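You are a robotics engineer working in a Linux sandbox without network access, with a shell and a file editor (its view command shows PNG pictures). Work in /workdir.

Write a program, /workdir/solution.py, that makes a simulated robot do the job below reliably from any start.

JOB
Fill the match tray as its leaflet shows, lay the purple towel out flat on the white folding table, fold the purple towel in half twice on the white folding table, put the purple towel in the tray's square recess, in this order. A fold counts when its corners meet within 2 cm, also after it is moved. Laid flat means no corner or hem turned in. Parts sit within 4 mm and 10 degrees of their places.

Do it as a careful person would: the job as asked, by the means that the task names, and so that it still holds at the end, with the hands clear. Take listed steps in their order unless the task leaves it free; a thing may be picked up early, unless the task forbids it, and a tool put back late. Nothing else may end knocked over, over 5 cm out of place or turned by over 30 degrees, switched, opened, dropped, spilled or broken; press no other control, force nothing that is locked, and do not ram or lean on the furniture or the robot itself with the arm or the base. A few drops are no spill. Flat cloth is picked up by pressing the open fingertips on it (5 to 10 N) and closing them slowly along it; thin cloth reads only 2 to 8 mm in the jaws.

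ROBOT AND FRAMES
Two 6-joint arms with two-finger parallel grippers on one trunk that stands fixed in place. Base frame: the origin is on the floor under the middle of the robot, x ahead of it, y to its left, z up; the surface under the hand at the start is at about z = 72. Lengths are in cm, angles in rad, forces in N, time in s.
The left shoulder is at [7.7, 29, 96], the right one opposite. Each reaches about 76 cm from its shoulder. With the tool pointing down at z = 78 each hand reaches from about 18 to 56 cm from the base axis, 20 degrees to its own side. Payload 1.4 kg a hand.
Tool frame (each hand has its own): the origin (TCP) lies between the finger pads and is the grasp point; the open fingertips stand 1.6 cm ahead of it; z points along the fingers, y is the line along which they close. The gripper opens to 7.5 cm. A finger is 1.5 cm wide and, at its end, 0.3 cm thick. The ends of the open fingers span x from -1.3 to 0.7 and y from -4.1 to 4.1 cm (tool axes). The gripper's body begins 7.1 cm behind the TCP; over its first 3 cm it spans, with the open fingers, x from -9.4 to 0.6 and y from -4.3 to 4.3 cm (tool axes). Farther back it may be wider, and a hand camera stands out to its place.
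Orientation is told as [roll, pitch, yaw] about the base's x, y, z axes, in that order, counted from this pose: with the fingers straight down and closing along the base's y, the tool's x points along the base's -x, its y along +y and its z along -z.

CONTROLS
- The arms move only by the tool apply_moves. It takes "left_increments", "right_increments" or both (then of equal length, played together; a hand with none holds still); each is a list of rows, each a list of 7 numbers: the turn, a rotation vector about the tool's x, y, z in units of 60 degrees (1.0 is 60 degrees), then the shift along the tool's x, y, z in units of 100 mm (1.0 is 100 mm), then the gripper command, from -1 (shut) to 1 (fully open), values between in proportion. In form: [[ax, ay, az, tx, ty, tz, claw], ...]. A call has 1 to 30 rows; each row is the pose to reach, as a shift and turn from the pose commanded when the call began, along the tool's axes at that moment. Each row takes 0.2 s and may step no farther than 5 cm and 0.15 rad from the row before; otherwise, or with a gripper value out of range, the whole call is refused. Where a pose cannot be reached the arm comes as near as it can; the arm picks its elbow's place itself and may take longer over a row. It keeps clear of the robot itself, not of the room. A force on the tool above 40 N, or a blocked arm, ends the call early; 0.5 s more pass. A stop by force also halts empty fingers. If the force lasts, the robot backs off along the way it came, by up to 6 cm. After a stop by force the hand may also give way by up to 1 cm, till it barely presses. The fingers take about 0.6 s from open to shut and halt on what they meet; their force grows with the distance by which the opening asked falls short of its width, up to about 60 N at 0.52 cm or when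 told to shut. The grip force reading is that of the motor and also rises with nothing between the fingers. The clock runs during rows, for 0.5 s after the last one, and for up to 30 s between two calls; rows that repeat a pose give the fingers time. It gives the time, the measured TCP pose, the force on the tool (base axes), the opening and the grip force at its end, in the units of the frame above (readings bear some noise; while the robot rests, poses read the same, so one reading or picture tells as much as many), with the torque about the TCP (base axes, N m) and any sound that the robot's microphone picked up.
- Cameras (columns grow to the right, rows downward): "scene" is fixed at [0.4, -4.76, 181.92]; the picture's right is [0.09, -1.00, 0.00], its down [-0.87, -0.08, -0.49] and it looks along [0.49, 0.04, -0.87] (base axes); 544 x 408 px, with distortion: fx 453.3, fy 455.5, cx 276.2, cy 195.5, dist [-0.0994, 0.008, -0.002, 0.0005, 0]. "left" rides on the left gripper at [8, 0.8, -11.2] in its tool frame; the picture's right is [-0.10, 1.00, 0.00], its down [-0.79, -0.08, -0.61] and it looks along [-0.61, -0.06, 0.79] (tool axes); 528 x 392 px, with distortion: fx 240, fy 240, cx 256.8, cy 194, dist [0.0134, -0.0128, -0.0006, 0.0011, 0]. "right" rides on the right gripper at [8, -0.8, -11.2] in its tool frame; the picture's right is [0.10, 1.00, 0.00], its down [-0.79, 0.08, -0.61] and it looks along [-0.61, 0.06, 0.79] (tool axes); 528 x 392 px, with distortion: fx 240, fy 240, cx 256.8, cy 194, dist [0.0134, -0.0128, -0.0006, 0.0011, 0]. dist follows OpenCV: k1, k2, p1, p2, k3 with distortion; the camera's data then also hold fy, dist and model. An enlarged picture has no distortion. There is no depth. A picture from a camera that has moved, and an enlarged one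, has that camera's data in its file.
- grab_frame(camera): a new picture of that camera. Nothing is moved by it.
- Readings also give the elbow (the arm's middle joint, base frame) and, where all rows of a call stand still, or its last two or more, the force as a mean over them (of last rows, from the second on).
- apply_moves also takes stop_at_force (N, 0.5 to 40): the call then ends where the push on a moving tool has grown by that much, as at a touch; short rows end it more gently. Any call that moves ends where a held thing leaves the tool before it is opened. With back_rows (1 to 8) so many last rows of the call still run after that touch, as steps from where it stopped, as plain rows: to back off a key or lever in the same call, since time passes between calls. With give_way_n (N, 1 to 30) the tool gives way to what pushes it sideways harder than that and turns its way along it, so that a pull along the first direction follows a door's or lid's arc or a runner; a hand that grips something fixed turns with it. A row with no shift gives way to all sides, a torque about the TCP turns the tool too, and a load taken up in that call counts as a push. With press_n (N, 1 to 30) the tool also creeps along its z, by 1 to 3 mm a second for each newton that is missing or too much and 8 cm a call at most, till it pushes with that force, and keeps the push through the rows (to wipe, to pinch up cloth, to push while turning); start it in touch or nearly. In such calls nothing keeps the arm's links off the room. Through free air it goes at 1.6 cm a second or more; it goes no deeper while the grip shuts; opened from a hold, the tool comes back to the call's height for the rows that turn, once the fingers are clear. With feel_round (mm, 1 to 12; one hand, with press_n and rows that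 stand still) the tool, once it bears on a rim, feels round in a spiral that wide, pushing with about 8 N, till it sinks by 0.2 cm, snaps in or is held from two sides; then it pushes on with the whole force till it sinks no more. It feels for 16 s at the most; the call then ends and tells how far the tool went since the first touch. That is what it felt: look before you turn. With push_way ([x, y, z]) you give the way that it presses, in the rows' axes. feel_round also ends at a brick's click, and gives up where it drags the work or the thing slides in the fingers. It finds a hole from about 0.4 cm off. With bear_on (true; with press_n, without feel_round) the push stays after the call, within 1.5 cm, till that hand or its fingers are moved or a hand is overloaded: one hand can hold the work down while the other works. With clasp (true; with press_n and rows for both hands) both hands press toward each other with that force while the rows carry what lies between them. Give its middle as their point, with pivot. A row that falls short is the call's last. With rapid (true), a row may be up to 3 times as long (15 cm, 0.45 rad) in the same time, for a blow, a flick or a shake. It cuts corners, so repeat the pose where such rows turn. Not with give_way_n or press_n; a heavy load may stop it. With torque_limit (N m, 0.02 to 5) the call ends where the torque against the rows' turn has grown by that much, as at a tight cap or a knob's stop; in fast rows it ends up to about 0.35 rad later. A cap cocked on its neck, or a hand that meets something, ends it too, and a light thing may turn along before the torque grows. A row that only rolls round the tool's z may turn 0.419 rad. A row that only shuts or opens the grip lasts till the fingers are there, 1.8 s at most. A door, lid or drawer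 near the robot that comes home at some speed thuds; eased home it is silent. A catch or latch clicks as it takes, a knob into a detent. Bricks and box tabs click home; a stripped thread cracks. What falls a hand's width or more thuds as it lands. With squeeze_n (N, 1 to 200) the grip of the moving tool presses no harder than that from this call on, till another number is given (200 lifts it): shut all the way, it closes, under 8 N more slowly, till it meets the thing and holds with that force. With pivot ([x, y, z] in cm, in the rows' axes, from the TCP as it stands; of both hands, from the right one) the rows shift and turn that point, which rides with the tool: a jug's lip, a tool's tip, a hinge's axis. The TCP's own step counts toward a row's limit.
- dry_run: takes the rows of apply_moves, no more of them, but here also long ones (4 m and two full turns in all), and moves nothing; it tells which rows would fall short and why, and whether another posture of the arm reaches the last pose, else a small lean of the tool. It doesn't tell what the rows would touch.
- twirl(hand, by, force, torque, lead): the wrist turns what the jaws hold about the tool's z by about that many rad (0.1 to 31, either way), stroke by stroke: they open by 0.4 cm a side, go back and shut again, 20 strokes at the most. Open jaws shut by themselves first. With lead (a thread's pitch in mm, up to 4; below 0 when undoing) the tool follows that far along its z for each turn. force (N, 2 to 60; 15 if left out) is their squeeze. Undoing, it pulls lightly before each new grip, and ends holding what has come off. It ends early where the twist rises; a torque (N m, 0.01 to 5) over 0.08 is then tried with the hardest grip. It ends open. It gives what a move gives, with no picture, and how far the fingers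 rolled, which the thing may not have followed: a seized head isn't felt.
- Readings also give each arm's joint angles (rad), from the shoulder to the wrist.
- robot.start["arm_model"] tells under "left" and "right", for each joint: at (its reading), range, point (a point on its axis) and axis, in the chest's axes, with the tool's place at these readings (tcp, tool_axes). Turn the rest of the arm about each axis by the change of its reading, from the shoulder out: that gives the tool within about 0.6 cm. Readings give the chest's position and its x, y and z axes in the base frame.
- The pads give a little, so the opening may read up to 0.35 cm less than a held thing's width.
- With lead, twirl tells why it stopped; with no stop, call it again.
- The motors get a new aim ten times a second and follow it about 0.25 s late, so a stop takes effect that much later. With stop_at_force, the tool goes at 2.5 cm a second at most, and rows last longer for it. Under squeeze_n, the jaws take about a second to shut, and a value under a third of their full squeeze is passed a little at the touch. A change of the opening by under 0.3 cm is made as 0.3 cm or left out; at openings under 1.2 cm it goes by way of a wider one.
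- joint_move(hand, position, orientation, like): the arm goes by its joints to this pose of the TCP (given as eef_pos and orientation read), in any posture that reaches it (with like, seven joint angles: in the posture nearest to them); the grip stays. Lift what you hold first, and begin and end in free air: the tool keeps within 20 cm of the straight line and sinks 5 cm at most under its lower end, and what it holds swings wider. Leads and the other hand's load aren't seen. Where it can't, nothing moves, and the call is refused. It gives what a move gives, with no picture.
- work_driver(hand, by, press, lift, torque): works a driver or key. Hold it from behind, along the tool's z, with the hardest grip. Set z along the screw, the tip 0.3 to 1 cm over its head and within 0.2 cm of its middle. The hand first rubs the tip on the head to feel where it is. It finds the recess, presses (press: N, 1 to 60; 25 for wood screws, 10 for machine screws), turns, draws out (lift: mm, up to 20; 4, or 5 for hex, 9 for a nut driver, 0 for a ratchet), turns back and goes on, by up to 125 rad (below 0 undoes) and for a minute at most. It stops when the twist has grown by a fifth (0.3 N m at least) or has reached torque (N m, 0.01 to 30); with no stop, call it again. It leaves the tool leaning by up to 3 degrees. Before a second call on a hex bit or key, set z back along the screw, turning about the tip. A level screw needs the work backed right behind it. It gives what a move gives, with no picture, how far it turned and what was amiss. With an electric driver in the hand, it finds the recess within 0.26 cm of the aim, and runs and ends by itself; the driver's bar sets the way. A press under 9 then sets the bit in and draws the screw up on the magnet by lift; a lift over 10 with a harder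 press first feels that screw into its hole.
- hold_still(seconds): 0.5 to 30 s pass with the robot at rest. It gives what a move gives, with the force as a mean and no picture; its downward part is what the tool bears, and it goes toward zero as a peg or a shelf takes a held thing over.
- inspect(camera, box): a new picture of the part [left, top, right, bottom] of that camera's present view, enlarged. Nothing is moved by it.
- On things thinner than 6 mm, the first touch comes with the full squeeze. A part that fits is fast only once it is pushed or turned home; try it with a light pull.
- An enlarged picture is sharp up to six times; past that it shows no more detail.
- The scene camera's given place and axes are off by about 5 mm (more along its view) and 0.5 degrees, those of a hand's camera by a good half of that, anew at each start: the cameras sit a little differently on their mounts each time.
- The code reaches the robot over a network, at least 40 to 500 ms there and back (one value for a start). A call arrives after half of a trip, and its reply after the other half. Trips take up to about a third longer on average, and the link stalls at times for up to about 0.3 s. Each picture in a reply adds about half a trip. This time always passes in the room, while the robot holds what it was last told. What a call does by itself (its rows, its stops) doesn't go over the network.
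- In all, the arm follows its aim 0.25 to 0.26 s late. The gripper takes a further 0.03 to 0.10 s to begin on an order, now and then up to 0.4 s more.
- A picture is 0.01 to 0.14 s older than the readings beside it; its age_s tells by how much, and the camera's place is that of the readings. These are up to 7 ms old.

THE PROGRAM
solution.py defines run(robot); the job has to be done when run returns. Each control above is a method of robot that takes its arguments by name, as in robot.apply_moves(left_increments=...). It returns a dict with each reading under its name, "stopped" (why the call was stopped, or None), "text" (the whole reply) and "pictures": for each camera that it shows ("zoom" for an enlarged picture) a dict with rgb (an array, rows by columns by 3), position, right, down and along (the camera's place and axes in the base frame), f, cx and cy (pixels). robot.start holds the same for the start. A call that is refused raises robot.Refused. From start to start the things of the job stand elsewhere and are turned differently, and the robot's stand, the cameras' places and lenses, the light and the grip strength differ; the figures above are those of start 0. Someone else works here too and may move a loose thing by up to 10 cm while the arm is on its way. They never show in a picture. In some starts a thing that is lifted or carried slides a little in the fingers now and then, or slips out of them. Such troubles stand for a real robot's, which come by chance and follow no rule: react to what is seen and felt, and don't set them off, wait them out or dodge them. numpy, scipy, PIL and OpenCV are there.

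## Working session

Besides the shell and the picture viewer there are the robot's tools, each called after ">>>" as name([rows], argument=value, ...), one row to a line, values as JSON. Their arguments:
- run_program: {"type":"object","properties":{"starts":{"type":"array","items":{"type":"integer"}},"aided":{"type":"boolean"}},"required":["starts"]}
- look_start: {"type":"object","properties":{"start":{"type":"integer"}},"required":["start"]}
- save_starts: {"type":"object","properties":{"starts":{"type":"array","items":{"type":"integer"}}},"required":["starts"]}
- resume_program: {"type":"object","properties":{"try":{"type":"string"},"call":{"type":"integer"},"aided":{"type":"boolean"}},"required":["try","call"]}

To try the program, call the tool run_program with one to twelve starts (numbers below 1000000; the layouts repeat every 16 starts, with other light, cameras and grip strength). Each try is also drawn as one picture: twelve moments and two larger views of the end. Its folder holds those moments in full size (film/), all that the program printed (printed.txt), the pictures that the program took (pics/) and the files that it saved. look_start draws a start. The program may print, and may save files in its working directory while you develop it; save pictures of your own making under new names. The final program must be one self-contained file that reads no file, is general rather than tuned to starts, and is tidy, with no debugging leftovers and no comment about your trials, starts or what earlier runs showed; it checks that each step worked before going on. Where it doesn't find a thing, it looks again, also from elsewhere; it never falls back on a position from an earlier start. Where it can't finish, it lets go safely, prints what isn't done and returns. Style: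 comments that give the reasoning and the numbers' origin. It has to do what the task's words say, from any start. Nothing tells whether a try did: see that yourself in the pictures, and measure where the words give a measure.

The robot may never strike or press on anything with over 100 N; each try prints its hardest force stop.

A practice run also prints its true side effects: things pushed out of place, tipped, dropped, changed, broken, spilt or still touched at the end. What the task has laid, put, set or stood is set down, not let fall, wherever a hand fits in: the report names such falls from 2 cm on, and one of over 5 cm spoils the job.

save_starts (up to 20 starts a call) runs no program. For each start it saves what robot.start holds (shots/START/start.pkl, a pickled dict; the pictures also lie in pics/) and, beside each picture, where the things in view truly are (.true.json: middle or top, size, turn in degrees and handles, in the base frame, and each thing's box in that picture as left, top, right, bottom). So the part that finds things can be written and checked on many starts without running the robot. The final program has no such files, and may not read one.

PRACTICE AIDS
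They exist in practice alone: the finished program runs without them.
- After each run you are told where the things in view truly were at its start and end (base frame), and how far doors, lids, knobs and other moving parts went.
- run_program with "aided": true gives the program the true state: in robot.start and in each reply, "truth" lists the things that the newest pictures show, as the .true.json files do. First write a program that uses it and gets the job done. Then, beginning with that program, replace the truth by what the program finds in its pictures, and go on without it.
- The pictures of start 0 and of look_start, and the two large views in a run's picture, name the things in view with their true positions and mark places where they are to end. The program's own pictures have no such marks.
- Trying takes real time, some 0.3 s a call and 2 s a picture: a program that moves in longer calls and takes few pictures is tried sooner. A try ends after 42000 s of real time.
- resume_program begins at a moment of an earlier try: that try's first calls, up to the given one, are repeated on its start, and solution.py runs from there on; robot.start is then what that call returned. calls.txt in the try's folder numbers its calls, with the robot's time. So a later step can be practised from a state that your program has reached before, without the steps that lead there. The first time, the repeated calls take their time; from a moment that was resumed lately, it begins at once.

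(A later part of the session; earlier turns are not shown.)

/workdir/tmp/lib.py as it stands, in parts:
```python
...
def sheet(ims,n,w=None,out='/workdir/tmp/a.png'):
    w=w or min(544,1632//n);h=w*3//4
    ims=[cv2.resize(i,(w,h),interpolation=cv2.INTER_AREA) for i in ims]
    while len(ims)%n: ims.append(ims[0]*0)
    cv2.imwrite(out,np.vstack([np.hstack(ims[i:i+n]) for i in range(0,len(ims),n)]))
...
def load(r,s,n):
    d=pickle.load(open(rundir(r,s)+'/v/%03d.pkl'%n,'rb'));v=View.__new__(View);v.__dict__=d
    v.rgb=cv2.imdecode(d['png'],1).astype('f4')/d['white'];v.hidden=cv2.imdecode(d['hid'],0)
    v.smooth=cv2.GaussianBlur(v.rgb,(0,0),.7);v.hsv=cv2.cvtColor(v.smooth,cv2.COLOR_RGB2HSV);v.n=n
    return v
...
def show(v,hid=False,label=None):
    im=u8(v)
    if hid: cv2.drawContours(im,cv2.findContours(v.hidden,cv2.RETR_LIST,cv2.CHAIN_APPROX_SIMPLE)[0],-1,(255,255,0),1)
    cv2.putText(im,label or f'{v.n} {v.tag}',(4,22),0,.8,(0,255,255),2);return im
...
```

```bash
cd /workdir; cat tmp/lib.py; ls runs/046_start147/v | tr '\n' ' '; ls runs/046_start147/pics | tail -22;  ls runs/046_start156/pics; head -12 runs/046_start147/dev.txt | cut -c1-400; cat src/40_parts.py
```

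```text
import glob,pickle,json,time,sys
for f in sorted(glob.glob('/workdir/src/[1-8]0_*.py')): exec(compile(open(f).read(),f,'exec'))
np.set_printoptions(precision=2,suppress=True,linewidth=190)
def truth(s): return {t['name']:t for t in json.load(open(f'/workdir/shots/{s}/pics/000_scene.true.json'))['things']}
class Fake:
    def __init__(s,start): s.start=start
def rig_of(s): return Rig(Fake(pickle.load(open(f'/workdir/shots/{s}/start.pkl','rb'))))
def u8(v): return np.clip(v.rgb[:,:,::-1]*220,0,255).astype('u1').copy()
def sheet(ims,n,w=None,out='/workdir/tmp/a.png'):
    w=w or min(544,1632//n);h=w*3//4
    ims=[cv2.resize(i,(w,h),interpolation=cv2.INTER_AREA) for i in ims]
    while len(ims)%n: ims.append(ims[0]*0)
    cv2.imwrite(out,np.vstack([np.hstack(ims[i:i+n]) for i in range(0,len(ims),n)]))
NAMES={'white ball':'white match ball','red ball':'red match ball','yellow ball':'yellow match ball','blue chalk':'blue match chalk','green chalk':'green match chalk','timer':'sand shot timer','pick':'capped tip pick','shaper':'round tip shaper'}
def rundir(r,s): return '/workdir/runs/%03d_start%d'%(r,s)
def load(r,s,n):
    d=pickle.load(open(rundir(r,s)+'/v/%03d.pkl'%n,'rb'));v=View.__new__(View);v.__dict__=d
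    v.rgb=cv2.imdecode(d['png'],1).astype('f4')/d['white'];v.hidden=cv2.imdecode(d['hid'],0)
    v.smooth=cv2.GaussianBlur(v.rgb,(0,0),.7);v.hsv=cv2.cvtColor(v.smooth,cv2.COLOR_RGB2HSV);v.n=n
    return v
def views(r,s): return (load(r,s,n) for n in range(len(glob.glob(rundir(r,s)+'/v/*.pkl'))))
def show(v,hid=False,label=None):
    im=u8(v)
    if hid: cv2.drawContours(im,cv2.findContours(v.hidden,cv2.RETR_LIST,cv2.CHAIN_APPROX_SIMPLE)[0],-1,(255,255,0),1)
    cv2.putText(im,label or f'{v.n} {v.tag}',(4,22),0,.8,(0,255,255),2);return im
def dots(im,px,col=(0,255,0),r=1):
    for p in np.reshape(px,(-1,2)):
        if np.isfinite(p).all() and abs(p).max()<5000: cv2.circle(im,(int(round(p[0])),int(round(p[1]))),r,col,-1)
    return im
000.pkl 001.pkl 002.pkl 003.pkl 004.pkl 005.pkl 006.pkl 007.pkl 008.pkl 009.pkl 010.pkl 011.pkl 012.pkl 013.pkl 014.pkl 015.pkl 016.pkl 017.pkl 018.pkl 019.pkl 020.pkl 021.pkl 022.pkl 023.pkl 024.pkl 025.pkl 026.pkl 027.pkl 028.pkl 029.pkl 030.pkl 031.pkl 032.pkl 033.pkl 034.pkl 035.pkl 036.pkl 037.pkl 038.pkl 039.pkl 040.pkl 041.pkl 042.pkl 043.pkl 044.pkl 045.pkl 046.pkl 047.pkl 048.pkl 049.pkl 050.pkl 051.pkl 052.pkl 053.pkl 054.pkl 055.pkl 205_right.json
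205_right.png
207_zoom.json
207_zoom.png
219_zoom.json
219_zoom.png
221_right.json
221_right.png
222_zoom.json
222_zoom.png
224_right.json
224_right.png
225_zoom.json
225_zoom.png
231_right.json
231_right.png
233_zoom.json
233_zoom.png
245_zoom.json
245_zoom.png
248_scene.json
248_scene.png
000_left.json
000_left.png
000_right.json
000_right.png
000_scene.json
000_scene.png
001_scene.json
001_scene.png
004_scene.json
004_scene.png
005_zoom.json
005_zoom.png
010_zoom.json
010_zoom.png
013_zoom.json
013_zoom.png
015_zoom.json
015_zoom.png
017_zoom.json
017_zoom.png
025_zoom.json
025_zoom.png
028_zoom.json
028_zoom.png
030_right.json
030_right.png
033_right.json
033_right.png
035_scene.json
035_scene.png
036_zoom.json
036_zoom.png
040_right.json
040_right.png
042_right.json
042_right.png
043_zoom.json
043_zoom.png
051_right.json
051_right.png
055_zoom.json
055_zoom.png
058_right.json
058_right.png
059_zoom.json
059_zoom.png
069_right.json
069_right.png
074_zoom.json
074_zoom.png
077_scene.json
077_scene.png
[   7.7   33 p3] fit q 1.0 dc [-0.8  -1.26  0.79] dR [ 0.   -0.35  0.03]
[  15.5   55 p4] fingertips left [ 0.07 -0.01  0.1  -0.04]
[  20.3   70 p5] fit q 1.0 dc [0.49 0.35 0.23] dR [-0.07  0.73  0.17]
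[  23.1   80 p6] fit q 0.88 dc [0.29 0.72 0.02] dR [-0.02  0.59  0.06]
[  25.6   87 p7] fit q 0.866 dc [0.32 0.64 0.11] dR [0.07 0.32 0.04]
[  39.7  127 p8] fingertips right [-0.13  0.06 -0.3   0.05]
[  41.7  133 p9] fit q 0.994 dc [-0.23 -0.54  0.44] dR [0.76 0.07 1.07]
[  44.5  142 p10] fit q 0.965 dc [-0.5  -0.92  0.31] dR [0.97 0.32 0.01]
[  48.6  157 p11] fit q 0.997 dc [-0.35 -0.05  0.49] dR [ 0.88  0.24 -0.14]
[  48.6  157 p11] adjust tray [ 34.34 -19.91   0.  ] -0.038 (array([-0.06,  1.09,  0.43, -0.1 , -0.4 , -0.58]), array([ 2.49,  0.21, -0.14]), array([  8.04,   0.78, -11.05])) (array([ 0.08,  1.42,  0.43, -0.78,  0.78,  0.52]), array([ 2.21, -0.33,  0.13]), array([  8.22,  -0.71, -11.41]))
[  48.6  157 p11] fit q 1.0 dc [ 0.   -0.66  0.78] dR [ 0.32 -0.13  0.23]
[  55.6  180 p13] search [('white ball', np.float64(0.72), 0.1), ('red ball', np.float64(0.96), 0.7), ('yellow ball', np.float64(0.91), 0.4), ('blue chalk', np.float64(0.89), 0.2), ('green chalk', np.float64(0.81), 0.2), ('timer', np.float64(0.72), 0.6), ('pick', np.float64(0.88), 0.2), ('shaper', np.float64(0.89), 0.2)]


# ---------------------------------------------------------------------------------------------- seeing the parts
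# In the leaflet's order. Each part has its half width, its height, its colour (hue, spread, least saturation) and the
# prisms that make its outline: half width, lower and upper end, and whether it bears that colour. The prisms were
# fitted to enlarged pictures, so they allow for the rounded rims.

BALL = 3.075
CHALK = [(1.10, 2.4, 2.68, True), (1.18, 0.03, 2.35, False)]
KINDS = {
    'white ball': (BALL, 2 * BALL, None, []),
    'red ball': (BALL, 2 * BALL, (2, 13, 0.5), []),
    'yellow ball': (BALL, 2 * BALL, (43, 12, 0.33), []),
    'blue chalk': (1.2, 2.7, (209, 18, 0.3), CHALK),
    'green chalk': (1.2, 2.7, (141, 20, 0.28), CHALK),
    'timer': (1.2, 5.0, (24, 10, 0.36), [(1.19, 4.5, 4.97, True), (1.19, 0.03, 0.5, True)]),
    'pick': (0.8, 4.2, (2, 13, 0.36), [(0.79, 3.0, 4.1, True), (0.78, 0.05, 2.9, False)]),
    'shaper': (1.4, 3.0, (43, 12, 0.28), [(1.39, 0.05, 2.92, True)]),
}


def hull_mask(view, points, margin=0.0):
    """The part of a picture that a convex body with these points covers, with a margin in cm."""
    mask = np.zeros(view.rgb.shape[:2], np.uint8)
    if ((points - view.c) @ view.R[:, 2]).max() > 1:
        hull = cv2.convexHull(np.clip(view.project(points), -9000, 9000).round().astype(np.int32))
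        cv2.fillConvexPoly(mask, hull, 1)
        if margin:
            cv2.polylines(mask, [hull], True, 1, int(min(2 * margin * view.scale(points.mean(0)), 200)) + 1)
    return mask


def hull_area(pixels):
    """The area and the middle of the convex hull of some pixels."""
    m = cv2.moments(cv2.convexHull(np.reshape(pixels, (-1, 2)).astype(np.float32)))
    return m['m00'], np.array([m['m10'], m['m01']]) / max(m['m00'], 1e-9)


class Part:
    """A part and what is known of it: its middle and its own axes (z is its upward axis), or None for both."""

    def __init__(self, name):
        self.name = name
        self.half, self.height, self.colour, self.prisms = KINDS[name]
        self.ball, self.square = not self.prisms, HOLES[name][3]
        self.centre = self.axes = None
        self.likeness, self.refuted = 0.0, []
        self.seated = False

    def seat(self, tray):
        """Where its middle belongs. A ball rests on the rim of its hole, the rest on the tray's floor."""
        u, v, size, _ = HOLES[self.name]
        return tray.point(u, v, TRAY_TOP + math.sqrt(BALL ** 2 - size ** 2) if self.ball else TRAY_FLOOR + self.height / 2)

    def tint(self, view):
        if not self.colour:
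            return (ramp(view.hsv[..., 1], 0.4, 0.32) * ramp(view.hsv[..., 2], 0.3, 0.4)).astype(np.float32)
        tint = view.tint(*self.colour, 0.12)
        if self.name == 'shaper':   # its top is a dark disc in a brass ring that may glare, so its patches are filled in
            for blob in cv2.findContours((tint > 0.3).astype(np.uint8), cv2.RETR_EXTERNAL, cv2.CHAIN_APPROX_SIMPLE)[0]:
                if cv2.contourArea(blob) > 0.25 * hull_area(blob)[0]:
                    cv2.fillConvexPoly(tint, cv2.convexHull(blob), 1.0)
        return tint

    def outline(self, eye):
        """The outline in the part's own axes as seen from the point eye, and which of its points are coloured."""
        if self.ball:
            way, share = unit(eye), BALL / norm(eye)
            across = unit(np.cross(way, [0.1, 1.0, 0.2]))
            edges = ring(np.zeros(3), BALL * math.sqrt(1 - share ** 2), 48) @ np.array([across, np.cross(way, across), way])
            edges[0] += way * BALL * share
            return edges, np.ones(48, bool)
        pieces, coloured = [], []
        for half, low, high, tinted in self.prisms:
            low, high = low - self.height / 2, high - self.height / 2
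            rim = oblong(np.zeros(3), (half, half), 0.25) if self.square else ring(np.zeros(3), half, 36)
            near = ((eye - rim[0]) * rim[2]).sum(1) > 0
            # On the near side the outline follows the lower rim, on the far side the upper one.
            rim[0, :, 2] = np.where(near == (eye[2] > high), low, high)
            own = [rim if tinted else rim[:, near]]
            if self.square:
                radius = half * math.sqrt(2) - 0.05
                sides = sorted((toward((i + 0.5) * math.pi / 2) for i in range(4)),
                               key=lambda side: wrap(heading(eye - radius * side) - heading(eye)))[::3]
            else:
                spread = math.acos(min(1.0, half / max(norm(eye[:2]), 1e-6)))
                sides, radius = [toward(heading(eye) + k * spread) for k in (-1, 1)], half
            if norm(eye[:2]) > 3 * half:
                own += [np.array([[at(radius * side, z)], [UP], [side]])
                        for side in sides for z in np.arange(low + 0.2, high - 0.15, 0.2)]
            pieces += own
            coloured += [tinted] * sum(piece.shape[1] for piece in own)
        return np.concatenate(pieces, 1), np.array(coloured)

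    def contour(self, view, centre, axes, coloured_only=False):
        """Points on its outline when it lies so."""
        edges, coloured = self.outline((view.c - centre) @ axes)
        return centre + edges[0][coloured | (not coloured_only)] @ axes.T

    def fit(self, view, centre, axes, shift, turn, reaches):
        """Fits the outline to a picture, given how far the guess may be off in shift and turn (3 numbers each).

        Returns the middle, the axes and how much of the outline fits.
        """
        tint = self.tint(view)
        if self.name in ('red ball', 'yellow ball', 'shaper'):   # a glossy rim mirrors the table and loses its colour
            tint = cv2.dilate(tint, np.ones((2 * round(0.3 * view.scale(centre)) + 1,) * 2, np.uint8))
        x = np.zeros(6)
        spread = np.maximum(np.r_[shift, turn], 1e-4)
        # The plain body is hard to tell from shadows, so it joins in only for the last, short search.
        for stage in reaches[:-1], reaches[-1:]:
            edges, coloured = self.outline((view.c - centre - x[:3]) @ rot(x[3:]) @ axes)
            if len(stage) > 1:
                edges, coloured = edges[:, coloured], coloured[coloured]

            def model(change):
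                moved = edges @ (rot(change[3:]) @ axes).T
                moved[0] += centre + change[:3]
                return view, moved

            def contrast(inner, outer, deep):
                step = np.linalg.norm(inner - outer, axis=-1)
                if not self.colour:
                    return 3 * step * (sample(tint, deep) > 0.5)
                paler = np.linalg.norm(outer / (outer.sum(-1, keepdims=True) + 0.1)
                                       - inner / (inner.sum(-1, keepdims=True) + 0.1), axis=-1)
                return np.where(coloured[:, None], (step + 2 * paler) / 3 * (sample(tint, deep) > 0.4), step)

            x, quality = fit_edges(model, x, spread, stage, contrast)
        return centre + x[:3], rot(x[3:]) @ axes, quality

    def blobs(self, view, blocked):
        """The patches of the part's colour in a picture."""
        mask = ((self.tint(view) > 0.5) & (blocked == 0)).astype(np.uint8)
        mask = cv2.morphologyEx(mask, cv2.MORPH_CLOSE, np.ones((3, 3), np.uint8))
        return [blob for blob in cv2.findContours(mask, cv2.RETR_EXTERNAL, cv2.CHAIN_APPROX_NONE)[0]
                if hull_area(blob)[0] >= 8 and view.rays(hull_area(blob)[1])[2] < -0.3]

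    def explain(self, view, blob, axes, level):
        """Puts the part, with these axes and its middle at that level, behind a patch: (likeness, middle, axes)."""
        centre = seen = view.on_plane(hull_area(blob)[1], level)
        for _ in range(2):
            centre = centre + seen - view.on_plane(hull_area(view.project(self.contour(view, centre, axes, True)))[1], level)
        shape = hull_mask(view, self.contour(view, centre, axes, True))
        covered = cv2.fillConvexPoly(np.zeros_like(shape), cv2.convexHull(blob), 1)
        return (shape & covered).sum() / max((shape | covered).sum(), 1), centre, axes

    def sightings(self, view, blocked):
        """Where a picture may show the part standing on the table: a list of (likeness, middle, axes)."""
        if not self.colour:
            return self.pale_sightings(view, blocked)
        found = []
        for blob in self.blobs(view, blocked):
            top = view.on_plane(blob[:, 0], TABLE + self.height)[:, :2].astype(np.float32)
            axes = rot([0, 0, cv2.minAreaRect(top)[2] * DEG * self.square])
            found.append(self.explain(view, blob, axes, TABLE + self.height / 2))
        return found

    def fallen(self, view):
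        """Fits the part as lying on its side near where it was seen: (middle, axes, how much of the outline fits)."""
        blobs = [blob for blob in self.blobs(view, view.hidden)
                 if norm(hull_area(blob)[1] - view.project(self.centre)) < 2.5 * view.scale(self.centre)]
        if not blobs:
            return None, None, 0.0
        guesses = (self.explain(view, np.concatenate(blobs), attitude(turn * DEG, 90 * DEG), TABLE + self.half)[1:]
                   for turn in range(0, 360, 8))
        return max((self.fit(view, *guess, [0.3, 0.3, 0.01], [0, 0, 0.1], (0.35, 0.15)) for guess in guesses),
                   key=lambda fit: fit[2])

    def pale_sightings(self, view, blocked):
        """The white ball has no colour to go by, so every place is tried for a round, faint edge with white inside."""
        corners = view.on_plane([(0, 0), (view.size[0], 0), view.size, (0, view.size[1])], TABLE + BALL)
        chart = Chart(np.maximum(corners.min(0)[:2], (10, -75)), np.minimum(corners.max(0)[:2], (75, 75)), 0.3)
        centres = np.c_[chart.xy.reshape(-1, 2), np.full(chart.xy[..., 0].size, TABLE + BALL)]
        pale = self.tint(view) * (blocked == 0)
        centres = centres[sample(pale, view.project(centres)) > 0.5]
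        if not len(centres):
            return []
        ways = (centres - view.c) / np.linalg.norm(centres - view.c, axis=1, keepdims=True)
        across = np.cross(ways, view.R[:, 1])
        across /= np.linalg.norm(across, axis=1, keepdims=True)
        middle = view.project(centres)
        axes = [view.project(centres + BALL * d) - view.project(centres - BALL * d) for d in (across, np.cross(ways, across))]
        blur, logs = max(0.8, 0.12 * view.scale(np.median(centres, 0))), np.log(view.rgb + 0.1)
        detail = cv2.GaussianBlur(logs, (0, 0), blur) - cv2.GaussianBlur(logs, (0, 0), 3 * blur)    # no soft shadows
        gy, gx = np.gradient(detail, axis=(0, 1))
        # The edge's direction at twice its angle, so that it is the same for a light ball and a dark one.
        grain = np.dstack([(gx * gx - gy * gy).sum(-1), (2 * gx * gy).sum(-1)])
        grain /= (gx * gx + gy * gy).sum(-1, keepdims=True) + np.float32(0.003 / blur) ** 2
        score, inside = np.zeros(len(centres)), np.zeros(len(centres))
        for angle in np.arange(32) * math.pi / 16:
            spoke = (axes[0] * math.cos(angle) + axes[1] * math.sin(angle)) / 2
            tx, ty = (axes[1] * math.cos(angle) - axes[0] * math.sin(angle)).T
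            a, b = sample(grain, middle + spoke).T
            agreement = (a * (ty * ty - tx * tx) - 2 * b * tx * ty) / (tx * tx + ty * ty)
            score += agreement * abs(agreement) / 32
            inside += (sample(pale, middle + 0.7 * spoke) + sample(pale, middle + 0.25 * spoke)) / 64
        score *= ramp(inside, 0.6, 0.9)
        found = []
        for _ in range(3):
            best, place = score.max(), centres[score.argmax()]
            score[np.linalg.norm(centres - place, axis=1) < BALL] = 0
            if best > 0.3:
                centre, _, quality = self.fit(view, place, np.eye(3), [0.5, 0.5, 0.3], [0, 0, 0], (0.5, 0.3, 0.15))
                found.append(((best + quality) / 2, centre, np.eye(3)))
        return found
```

```bash
cd /workdir; cat > tmp/a1.py <<'E'
exec(open('/workdir/tmp/lib.py').read())
ims=[show(load(46,147,n),True) for n in (12,48,49)]
ims+= [show(load(46,156,n),True) for n in (12,13,22)]
sheet(ims,3)
for n in (48,49): v=load(46,147,n);print(v.tag,v.c,[ (k,getattr(v,k)) for k in v.__dict__ if k in('truth',)][:0])
print(v.__dict__.keys())
E
python3 tmp/a1.py; cat src/dev2.py | head -100
```

```text
close_look [ 22.98 -12.89  89.87] []
close_look [ 22.97 -12.89  89.87] []
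dict_keys(['size', 'c', 'R', 'f', 'K', 'dist', 'png', 'hid', 'white', 'cam', 'tag', 'truth', 'time', 'arms', 'rgb', 'hidden', 'smooth', 'hsv', 'n'])


# ---- development hooks (logging only)
import pickle as _pk, time as _tm, os as _os, sys as _sys, traceback as _tb
np.set_printoptions(precision=2, suppress=True, linewidth=190)
class Capped(Exception): pass
class D:
    first=None; hard=1200; real=6000; t0=_tm.time(); n=0; truth={}; rig=None; time=0; tag=''; f=None
START=int(_os.getcwd().rsplit('start',1)[-1]) if 'start' in _os.getcwd() else -1
def log(*a):
    if D.f is None: D.f=open('dev.txt','a',buffering=1)
    print('[%6.1f %4d p%d]'%(D.time,_tm.time()-D.t0,D.n),*[round(float(x),3) if isinstance(x,(float,np.floating)) else x for x in a],file=D.f)
class _Spy:
    def __init__(s,robot):
        s._r=robot; s.start=robot.start; s.Refused=robot.Refused; s._note(robot.start)
    def _note(s,r):
        D.time=r.get('time',D.time)
        for t in r.get('truth') or []: D.truth[t['name']]=t
        if r.get('stopped'): log('STOPPED',r['stopped'])
        D.last=r
        if D.first is None: D.first=D.time;D.t0=_tm.time()
        if D.time-D.first>D.hard or _tm.time()-D.t0>D.real: D.hard=D.real=1e9;raise Capped
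        return r
    def __getattr__(s,k):
        f=getattr(s._r,k)
        return lambda **kw: s._note(f(**kw))
_init=Rig.__init__
def _i(self,robot):
    _init(self,_Spy(robot)); D.rig=self
Rig.__init__=_i
_look=Rig.look
def _l(self,arm=None,*a,**k):
    v=_look(self,arm,*a,**k)
    _os.makedirs('v',exist_ok=True)
    white=arm.white if arm else self.white
    d={k:x for k,x in v.__dict__.items() if k not in('rgb','hsv','smooth','hidden')}
    d.update(png=cv2.imencode('.png',np.round(v.rgb*white).astype('u1'))[1],hid=cv2.imencode('.png',v.hidden)[1],white=white,cam=arm.side if arm else 'scene',
             tag=D.tag or _sys._getframe(1).f_code.co_name,truth=dict(D.truth),time=D.time,
             arms={s:dict(read=x.read,offset=x.offset,shift=x.shift,eye=x.eye,eye_axes=x.eye_axes,gap=x.gap,opening=x.opening,force=x.force) for s,x in self.arms.items()})
    _pk.dump(d,open('v/%03d.pkl'%D.n,'wb')); v.number=D.n; D.n+=1
    return v
Rig.look=_l
NAMES={'white ball':'white match ball','red ball':'red match ball','yellow ball':'yellow match ball','blue chalk':'blue match chalk','green chalk':'green match chalk','timer':'sand shot timer','pick':'capped tip pick','shaper':'round tip shaper'}
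def spy(owner,name,fmt=None):
    f=owner[name] if isinstance(owner,dict) else getattr(owner,name)
    def g(*a,**k):
        try: r=f(*a,**k)
        except Exception as e:
            log(name,'RAISED',repr(e)); raise
        try: log(name,*(fmt(r,*a,**k) if fmt else [r]))
        except IndexError: pass
        except Exception as e: log(name,"fmt error",repr(e))
        return r
    if isinstance(owner,dict): owner[name]=g
    else: setattr(owner,name,g)
G=globals()
spy(Tray,'fit',lambda r,s,v,*a:['q',r[1],'dc',r[0].c-v.c,'dR',rotvec(r[0].R@v.R.T)/DEG])
spy(G,'fingertips',lambda r,rig,arm:[arm.side,r and (r[2]-r[0].project(r[1])).ravel()/r[0].scale(r[1][0])])
spy(G,'adjust',lambda r,rig,*a:['tray',r.centre,r.yaw/DEG,*[(a.offset/DEG,a.shift,a.eye) for a in rig.arms.values()]])
def _terr(part,c):
    t=D.truth.get(NAMES[part.name]); return None if t is None or c is None else np.array(c)-t['centre']
spy(G,'plan',lambda r,t,p:[p.name,'cost',r[0],r[1].side,'take yaw/tilt',heading(-r[2][:,0])/DEG,math.asin(r[2][2,0]*-1)/DEG,'seat' if r[4] is None else r[4],'put',heading(-r[3][:,0])/DEG,math.asin(r[3][2,0]*-1)/DEG])
spy(G,'close_look',lambda r,t,a,p:[r,p.centre,'vs truth',_terr(p,p.centre)])
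spy(G,'take_part',lambda r,t,a,p,R:[r and r[0],'gap',a.gap])
spy(G,'sight_seat',lambda r,t,a,p,h:['foot off',p.centre-p.height/2*p.axes[:,2]-r[0],'true',_trueoff(p)-p.height/2*(p.axes[:,2]-UP)-1.4*UP,'lean',p.axes[:2,2]/DEG])
spy(G,'seat_in_pocket',lambda r,t,a,p,h,*k:[r,'foot z',(a.pose[0]+a.pose[1]@h[0])[2]-p.height/2-TRAY_TOP,'F',a.force])
_move=Rig.move
def _m(self,paths,*a,**k):
    r=_move(self,paths,*a,**k);f=_sys._getframe(1)
    if f.f_code.co_name=='push':
        L=f.f_back.f_locals;log('      push',np.array([L['low'],L['aside'],UP])@(L['where']()-L['mouth']),'F',np.array([L['low'],L['aside'],UP])@L['arm'].force)
    return r
Rig.move=_m
spy(G,'check_seated',lambda r,t,a,p:[r,'true off',_trueoff(p),D.truth.get(NAMES[p.name],{}).get('tilt')])
spy(Table,'search',lambda r,t,w:[[(p.name,round(p.likeness,2),None if p.centre is None else round(norm(_terr(p,p.centre)[:2]),1) if _terr(p,p.centre) is not None else '?') for p in w]])
def _trueoff(p):
    T=D.truth.get('wooden match tray');t=D.truth.get(NAMES[p.name])
    return None if not(T and t) else np.array(t['centre'])-p.seat(Tray(*T['centre'][:2],(T['yaw']+90)*DEG))
_play=Rig.play
def _p(self,tracks,touching,options):
    r=_play(self,tracks,touching,options)
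    if r: log('PLAY STOP',r,[(a.side,a.pose[0],t[-1][0]) for a,t in tracks.items()])
    return r
Rig.play=_p
_pfit=Part.fit
def _pf(self,view,c,ax,*a):
    r=_pfit(self,view,c,ax,*a)
    if _sys._getframe(1).f_code.co_name not in('pale_sightings','<genexpr>'): log('   pfit',self.name,'q',r[2],'d',r[0]-c)
    return r
Part.fit=_pf
```

View /workdir/tmp/a.png

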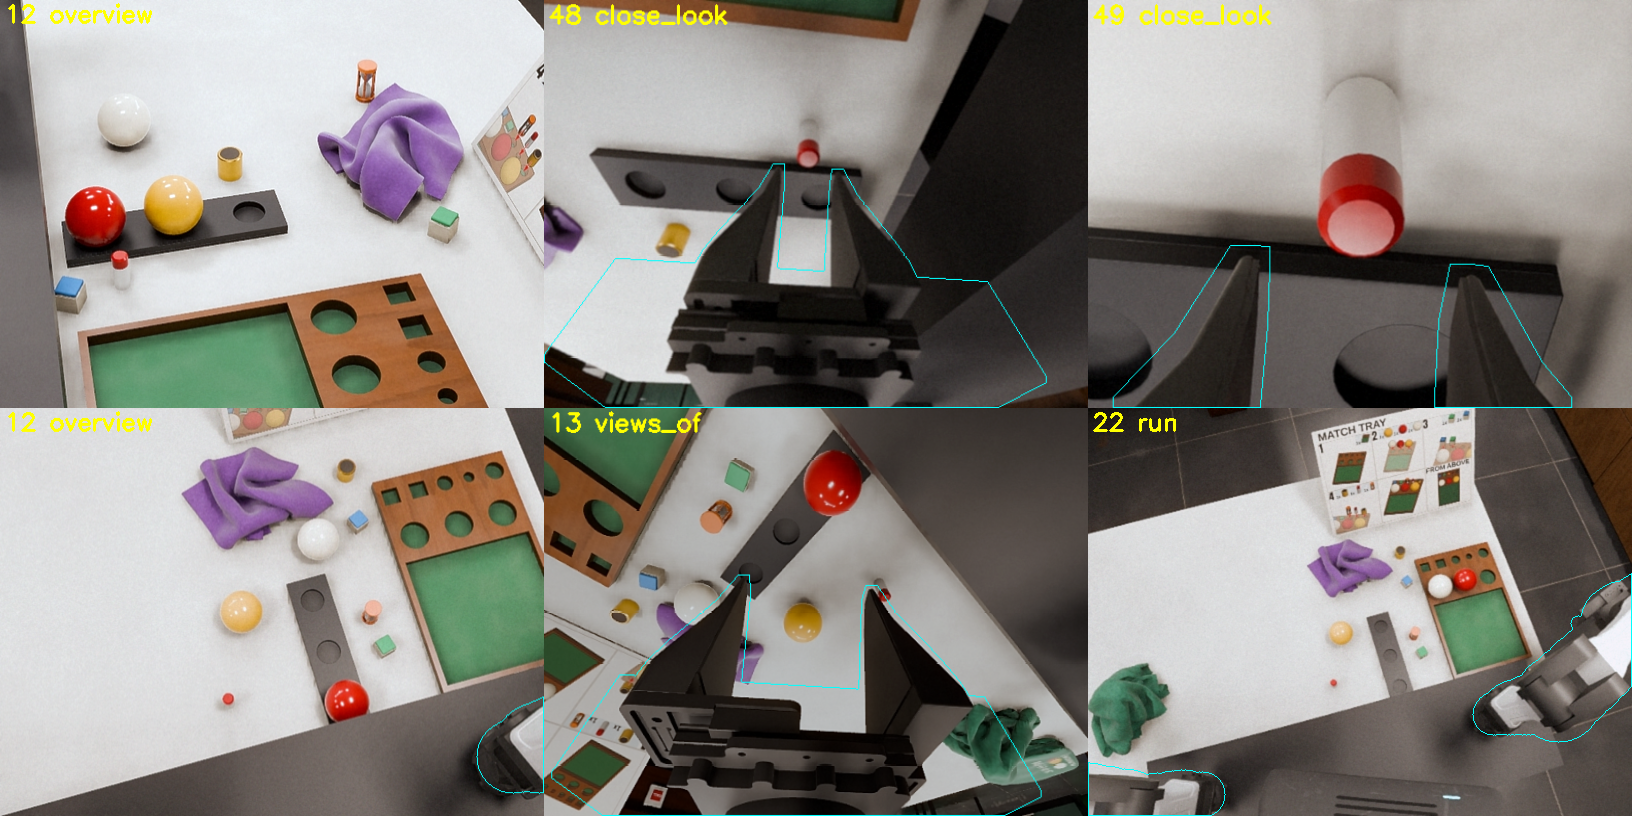

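```bash
cd /workdir; cat src/20_rig.py; sed -n 1,227p src/10_base.py | grep -n "def \|^class \|^[A-Z_, ]* =" 
```

```text
# ------------------------------------------------------------------------------------------------------ the rig

OPEN = 7.5
# Friction holds a joint until its command leads the reading by this much, going down and going up
# (measured with small steps of each joint; the values are kept up to date as the arm moves).
DEAD_BAND = np.array([[-4.5, -16.0, -9.0, -9.0, -9.0, -6.0], [4.5, 11.5, 7.0, 8.0, 9.0, 6.0]]) / 1000
STIFFNESS = np.array([60.0, 61.0, 60.0, 19.0, 19.0, 19.0])     # N m per rad of lead, from pressing on the table
# Against its readings each arm's mount is pitched up, and its joints sag by as much. The readings are true at one
# pose, with the fingers down and this far from the shoulder. All three were measured with pictures and touches.
MOUNT, SAG, TRUE_AT = rot([0, -1.4 * DEG, 0]), np.array([0, 1.25, 0.4, -0.4, 0, 0]) * DEG, np.array([34.0, 0.0, -2.0])
# The outline of an open finger in the tool's axes, measured on enlarged side views of the gripper:
# z, the least and the greatest x, and the thickness there.
FINGER = np.array([[1.6, -0.45, 0.65, 0.3], [-1.0, -2.9, 0.7, 0.8], [-3.0, -4.8, 0.75, 1.5], [-4.2, -6.3, 0.8, 1.9],
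                   [-5.3, -9.5, 0.8, 2.2], [-6.3, -9.5, 0.8, 2.3]])
TIP = FINGER[0, 0]


def finger_corners(opening, sign):
    return np.array([[x, sign * (opening / 2 + y), z] for z, x0, x1, thick in FINGER for x in (x0, x1)
                     for y in (0, thick)])


def pad(R):
    """The point, in the tool's axes, where the shut fingertips meet the table."""
    return np.array([0.1 + 0.55 * np.clip(-R[2, 0] / 0.15, -1, 1), 0.0, TIP])


class Arm:
    """One arm. Its poses are true ones: the readings plus the joint offsets and the shift found by calibration."""

    def __init__(self, side, start):
        self.side = side
        self.trim(SAG, 0.0)
        self.band = DEAD_BAND.copy()
        self.opening = OPEN
        self.take(start)
        self.picture = start['pictures'][side]
        self.white = table_white(self.picture['rgb'])
        view = View(self.picture, self.white)
        p, R = self.command = forward(side, self.read)
        self.eye, self.eye_axes = self.given_eye = (view.c - p) @ R, R.T @ view.R
        self.command_known = False

    def take(self, reply):
        """Keeps a reply's readings. The tool's pose has more digits than the joint angles, so they come from it."""
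        R = Rotation.from_euler('xyz', reply[self.side + '_orientation']).as_matrix() @ DOWN
        self.read = solve(self.side, np.array(reply[self.side + '_eef_pos'], float), R)[0]
        self.gap = float(reply[self.side + '_finger_gap'])
        self.force = np.array(reply.get(self.side + '_mean force', reply[self.side + '_ft_force']), float)

    def trim(self, offset, error):
        """Sets the joints' offsets, and the shift that leaves only this error where the readings are true."""
        home = SHOULDER[self.side] + TRUE_AT
        self.offset = offset
        self.shift = home + error - MOUNT @ forward(self.side, solve(self.side, home, DOWN)[0] + offset)[0]

    def skeleton(self, read):
        points, R = skeleton(self.side, read + self.offset)
        return points @ MOUNT.T + self.shift, MOUNT @ R

    def pose_at(self, read):
        points, R = self.skeleton(read)
        return points[-1], R

    def joints(self, p, R):
        """What the joints read at a true pose, and how far the arm is stretched there."""
        q, stretch = solve(self.side, (p - self.shift) @ MOUNT, MOUNT.T @ R)
        return q - self.offset, stretch

    @property
    def pose(self):
        return (*self.pose_at(self.read), self.opening)

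    def slack(self, p, R):
        """How far (rad) a pose is from the nearest joint limit or from the straight arm; below 0 it is out of reach."""
        q, stretch = self.joints(p, R)
        return min((q - LIMITS[:, 0]).min(), (LIMITS[:, 1] - q).min(), (0.995 - stretch) * 8)

    def eased(self, p, R):
        """The axes R, with the fingers leaning outward as much more as the wrist's range and the arm's length need."""
        for _ in range(25):
            q, stretch = self.joints(p, R)
            excess = max((q[3] - LIMITS[3, 1] + 0.03) / 3, (stretch - 0.993) * 2)
            if excess < 3e-4:
                break
            R = rot(min(excess, 0.1) * toward(q[0] - math.pi / 2)) @ R
        return R

    def pushing(self, p, R, force):
        """The pose to ask for so that the tool, stopped at (p, R), pushes with this force. The joints are springs."""
        q = self.joints(p, R)[0]
        levers = np.array([self.pose_at(q + 1e-4 * joint)[0] - self.pose_at(q)[0] for joint in np.eye(6)]) / 1e-2
        return self.pose_at(q + levers @ force / STIFFNESS)

    def path(self, *stops, step=3.0, rows=1):
        """Rows from the present pose through the stops, each (place, axes) or (place, axes, opening)."""
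        result = [self.pose]
        for stop in stops:
            result += glide(result[-1], (np.asarray(stop[0], float), *stop[1:], result[-1][2])[:3], step, rows)
        return result[1:]

    def swing(self, p, R, opening=None, start=None):
        """Rows to a pose with all joints turning evenly, for long ways through free air."""
        start = start or self.pose
        q0, q1 = (self.joints(place, self.eased(place, axes))[0] for place, axes in (start[:2], (p, R)))
        coarse = [self.pose_at(q0 + t * (q1 - q0)) for t in np.linspace(0, 1, 7)]
        n = math.ceil(sum(max(norm(b[0] - a[0]) / 3.4, norm(rotvec(a[1].T @ b[1])) / 0.1)
                          for a, b in zip(coarse, coarse[1:]))) + 1
        poses = [self.pose_at(q0 + ease(t) * (q1 - q0)) for t in np.arange(1, n + 1) / n]
        floor = min(start[0][2], p[2])
        return [(at(place, max(place[2], floor)), axes, start[2] if opening is None else opening) for place, axes in poses]

    def commands(self, rows):
        """The poses to command for these rows: each joint leads by its dead band in the way that it turns."""
        low, high = self.band
        lead = np.clip(solve(self.side, *self.command)[0] - self.read, low, high)
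        before, result = self.read, []
        for p, R, opening in rows:
            q = self.joints(p, self.eased(p, R))[0]
            lead = np.clip(lead + (q - before) / 0.003 * (high - low), low, high)
            result.append((*forward(self.side, np.clip(q + lead, *(0.995 * LIMITS.T))), opening))
            before = q
        return result

    def learn(self, before):
        """After a free move, what a joint still lags behind its command is the edge of its dead band."""
        lead = solve(self.side, *self.command)[0] - self.read
        for j, moved in enumerate(self.read - before):
            edge = int(moved > 0)
            if 0.003 < abs(moved) < 0.12 and abs(lead[j] - self.band[edge, j]) < 0.008:
                self.band[edge, j] += 0.35 * (lead[j] - self.band[edge, j])

    def camera(self, p, R, view=None):
        """A view (by default a blank one) with its camera where it is when the tool has this pose."""
        view = copy.copy(view or View(self.picture, self.white))
        view.c, view.R = p + R @ self.eye, R @ self.eye_axes
        return view

    def finger_mask(self, view, grow=0.15):
        """Where the fingers and the gripper's body cover a picture of this hand, with a margin of grow cm."""
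        mask = np.zeros(view.rgb.shape[:2], np.uint8)
        local = self.camera(np.zeros(3), np.eye(3), view)
        body = np.array(list(itertools.product((-9.5, 0.9), (-6.5, 6.5), (-6.0, -9.0))))
        pieces = [finger_corners(self.gap, sign)[i:i + 8] for sign in (-1, 1) for i in range(0, 20, 4)]
        for corners in pieces + [body]:
            cv2.fillConvexPoly(mask, cv2.convexHull(np.round(local.project(corners)).astype(np.int32)), 1)
        size = 2 * round(grow * local.scale(np.zeros(3))) + 1
        return cv2.dilate(mask, np.ones((size, size), np.uint8))


class Rig:
    """The robot: two arms and three cameras."""

    def __init__(self, robot):
        self.robot = robot
        self.arms = {side: Arm(side, robot.start) for side in SIDES}
        picture = robot.start['pictures']['scene']
        self.white = table_white(picture['rgb'])
        self.scene = View(picture, self.white)

    def take(self, reply):
        for arm in self.arms.values():
            arm.take(reply)
        return reply

    def move(self, paths, touching=False, **options):
        """Plays the rows of one or both arms, {arm: rows}. Returns why it stopped early, or None."""
        count = max(len(rows) for rows in paths.values())
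        tracks = {arm: [(*arm.command, arm.opening)] + arm.commands(rows + rows[-1:] * (count - len(rows)))
                  for arm, rows in paths.items()}
        i = 1
        while i < len(next(iter(tracks.values()))):
            # The lead can make a row longer than the 5 cm and 0.15 rad allowed; such rows are halved.
            if any(norm(t[i][0] - t[i - 1][0]) > 4.9 or norm(rotvec(t[i][1].T @ t[i - 1][1])) > 0.135
                   for t in tracks.values()):
                for track in tracks.values():
                    track.insert(i, halfway(track[i - 1], track[i]))
            else:
                i += 1
        before = {arm: arm.read for arm in paths}
        done = 1
        while done < i:
            # A call ends after 30 rows, or at 1.4 rad from its start, where turn vectors begin to overstate a step.
            end = done + 1
            while end < min(i, done + 30) and all(norm(rotvec(t[done - 1][1].T @ t[end][1])) < 1.4
                                                  for t in tracks.values()):
                end += 1
            stopped = self.play({arm: track[done:end] for arm, track in tracks.items()}, touching, options)
            if stopped:
                return stopped
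            done = end
        if not touching:
            for arm in paths:
                arm.learn(before[arm])
        return None

    def play(self, tracks, touching, options):
        for arm, track in tracks.items():
            p0, R0 = arm.command
            options = {**options, arm.side + '_increments': [
                [*map(float, rotvec(R0.T @ R) / (60 * DEG)), *map(float, (p - p0) @ R0 / 10),
                 float(np.clip(2 * opening / OPEN - 1, -1, 1))] for p, R, opening in track]}
        stopped = self.take(self.robot.apply_moves(**options))['stopped']
        for arm, track in tracks.items():
            arm.command, arm.opening = track[-1][:2], track[-1][2]
            if not touching and abs(solve(arm.side, *arm.command)[0] - arm.read).max() > 0.08:
                stopped = stopped or 'fell short'
        for arm in tracks:
            if stopped:
                # The robot has changed the commanded pose by itself; it lies near the reading.
                arm.command, arm.command_known = forward(arm.side, arm.read + arm.band.mean(0)), False
        return stopped

    def renew(self, arm):
        """Makes the commanded pose known exactly, by commanding the present one outright. For free air only."""
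        if not arm.command_known:
            p, R = forward(arm.side, arm.read)
            angles = Rotation.from_matrix(R @ DOWN).as_euler('xyz')
            try:
                self.take(self.robot.joint_move(hand=arm.side, position=p.tolist(), orientation=angles.tolist()))
            except self.robot.Refused:
                return
            arm.command, arm.command_known = (p, R), True

    def settle(self, arm, p, R, within=0.15, tries=2):
        """Trims the last millimetres that friction has left."""
        for _ in range(tries):
            now = arm.pose
            if norm(now[0] - p) < within and norm(rotvec(now[1].T @ R)) < 0.02:
                break
            self.move({arm: arm.path((p, R), step=0.6, rows=2)})

    def look(self, arm=None, around=None, margin=0.0):
        """A new picture of a hand's camera, or of the scene camera; enlarged around some points if they are given."""
        name = arm.side if arm else 'scene'
        whole = arm.camera(*arm.pose[:2]) if arm else self.scene
        box = None
        if around is not None:
            pixels = np.clip(whole.project(np.reshape(around, (-1, 3))), 0, whole.size)
            grow = margin * whole.scale(np.reshape(around, (-1, 3)).mean(0))
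            # Enlarging adds detail up to six times; the box gets the picture's own shape and stays inside it.
            half = max(((np.ptp(pixels, axis=0) / 2 + grow) / whole.size).max(), 0.5 / 6) * whole.size
            if half[0] < 0.42 * whole.size[0]:
                middle = np.clip((pixels.min(0) + pixels.max(0)) / 2, half, whole.size - half)
                box = [int(round(value)) for value in (*(middle - half), *(middle + half))]
        if box:
            picture = self.robot.inspect(camera=name, box=box)['pictures']['zoom']
        else:
            picture = self.robot.grab_frame(camera=name)['pictures'][name]
        view = View(picture, arm.white if arm else self.white)
        if arm:
            # An arm may still be settling when its move has ended, so the picture's own reading counts.
            R = view.R @ arm.given_eye[1].T
            arm.read = solve(arm.side, view.c - R @ arm.given_eye[0], R)[0]
            whole = arm.camera(*arm.pose[:2], view)
        view.c, view.R = whole.c, whole.R
        view.hidden = arm.finger_mask(view) if arm else self.arms_mask(view)
        return view

    def arms_mask(self, view, postures=None):
        """Where the arms cover a scene picture, drawn as rows of balls that hold links, motors and hand cameras."""
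        mask = np.zeros(view.rgb.shape[:2], np.uint8)
        for arm, read in (postures or {arm: arm.read for arm in self.arms.values()}).items():
            points, R = arm.skeleton(read)
            tcp = points[-1]
            links = [(points[0] - 10 * UP, points[0], 4.5), (points[0], points[1], 5.0), (points[1], points[2], 6.0),
                     (points[2], points[3], 6.0), (points[3], tcp + R @ [-4.4, 0, -8], 4.0),
                     (tcp + R @ [-4.4, 0, -5], tcp + R @ [-4.4, 0, -8], 7.0), (tcp + R @ [0, 4, 1], tcp + R @ [0, -4, 1], 1.5),
                     (tcp + R @ [-4.4, 0, -12.5], tcp + R @ [8.8, 0, -12.1], 2.0)]
            for a, b, radius in links:
                beads = np.linspace(a, b, 2 + int(2 * norm(b - a) / radius))
                for bead, pixel in zip(beads, np.clip(view.project(beads), -9000, 9000).astype(int).tolist()):
                    if unit(bead - view.c) @ view.R[:, 2] > 0.4:
                        cv2.circle(mask, pixel, int(min(radius * view.scale(bead), 2000)) + 1, 1, -1)
        return mask

    def park(self, *arms, clear=None):
        """Swings arms out to their own sides; given points, to where they hide the least of the ground between them."""
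        paths = {}
        for arm in arms:
            yaws = np.array([70, 40, 5, 120] if clear is not None else [70]) * DEG * (1 if arm.side == 'left' else -1)
            poses = [(at(SHOULDER[arm.side] + 26 * toward(yaw), 97.0), attitude(yaw, 10 * DEG)) for yaw in yaws]
            if clear is not None:
                ground = np.zeros(self.scene.rgb.shape[:2], np.uint8)
                cv2.fillConvexPoly(ground, cv2.convexHull(self.scene.project(clear).astype(np.int32)), 1)
                poses.sort(key=lambda pose: round(
                    20 * (ground & self.arms_mask(self.scene, {arm: arm.joints(*pose)[0]})).sum()
                    / max(ground.sum(), 1)))
            if norm(poses[0][0] - arm.pose[0]) > 2:
                paths[arm] = self.over(arm, *poses[0])
        if paths:
            self.move(in_turns(paths)[1])

    def over(self, arm, p, R, opening=None, height=85.0):
        """Rows that rise to a height above everything on the table, swing across and come straight down to a pose."""
        def aloft(place, axes):
            stops = [place + max(0.0, height - place[2]) * way_up(axes)]
            if stops[0][0] < 32 and stops[0][2] < 92:
                stops.append(np.array([32, *stops[0][1:]]))     # the hand turns only where it can't meet the shelf
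            return stops

        start, p = arm.pose, np.asarray(p, float)
        if norm((p - start[0])[:2]) < 3 and norm(rotvec(R.T @ start[1])) < 0.2:
            return arm.path((p, R, start[2] if opening is None else opening))
        rows = arm.path(*[(stop, start[1]) for stop in aloft(*start[:2]) if norm(stop - start[0]) > 1])
        *down, top = [p] + [stop for stop in aloft(p, R) if norm(stop - p) > 0.5]
        rows += arm.swing(top, R, opening, rows[-1] if rows else None)
        for stop in reversed(down):
            rows += glide(rows[-1], (stop, R, rows[-1][2]), 2.5, 2)
        return rows

    def go(self, arm, p, R, opening=None, height=85.0):
        """Takes one arm to a pose by way of free air, after parking the other one."""
        self.park(*(other for other in self.arms.values() if other is not arm))
        self.renew(arm)
        return self.move({arm: self.over(arm, p, R, opening, height)})

    def grip(self, openings, rows=1, **options):
        """Moves only the fingers, {arm: opening}."""
        return self.play({arm: [(*arm.command, opening)] * rows for arm, opening in openings.items()}, True, options)


def way_up(R):
    """The step for each cm of rise: straight up, but out from under the shelf if the fingers lean toward the robot."""
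    return np.array([max(0.0, R[0, 2] / R[2, 2]), 0.0, 1.0])


def halfway(a, b):
    return (a[0] + b[0]) / 2, a[1] @ rot(rotvec(a[1].T @ b[1]) / 2), b[2]
20:TABLE = 72.0                        # height of the table top, as the task gives it
21:UP = np.array([0.0, 0.0, 1.0])
22:DOWN = np.diag([-1.0, 1.0, -1.0])   # the tool's axes with the fingers straight down
23:SIDES = ('left', 'right')
24:DEG = math.pi / 180
27:class Trouble(Exception):
33:def norm(v):
37:def unit(v):
41:def wrap(angle, period=2 * math.pi):
45:def rot(vector):
49:def rotvec(matrix):
53:def at(point, z):
58:def heading(v):
62:def toward(angle):
66:def attitude(yaw, tilt=0.0):
71:def hand_yaw(R):
79:SHOULDER = {'left': np.array([6.0, 30.0, 96.0]), 'right': np.array([6.0, -30.0, 96.0])}
80:TURRET, UPPER, FORE, FORE_BEND, WRIST, HAND, HAND_OFFSET = 2.0, 26.4, 25.23, 0.2403, 7.4, 16.63, 4.4
81:LIMITS = np.array([[-2.5, 2.5], [-1.535, 2.059], [0.035, 3.054], [-1.535, 1.535], [-1.535, 1.535], [-2.059, 2.059]])
84:def solve(side, p, R):
103:def skeleton(side, q):
109:    R = rot([0, 0, q[0]]) @ rot([0, q[1] + q[2] + q[3], 0]) @ rot([-q[4], 0, 0]) @ rot([0, 0, q[5]])
113:def forward(side, q):
118:def ease(t):
122:def glide(start, end, step=3.0, rows=1):
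135:def table_white(rgb):
142:def sample(image, pixels, outside=0.0):
151:def ramp(values, low, high):
155:class View:
158:    def __init__(self, picture, white):
171:    def moved(self, change):
177:    def project(self, points):
188:    def rays(self, pixels):
194:    def on_plane(self, pixels, z):
198:    def shows(self, pixels, margin=3):
201:    def scale(self, point):
205:    def tint(self, hue, spread, saturation, value=0.15):
212:class Chart:
215:    def __init__(self, low, high, cell):
220:    def draw(self, view, image, z, outside=0.0):
223:    def pixels(self, points):
226:    def places(self, pixels):
```

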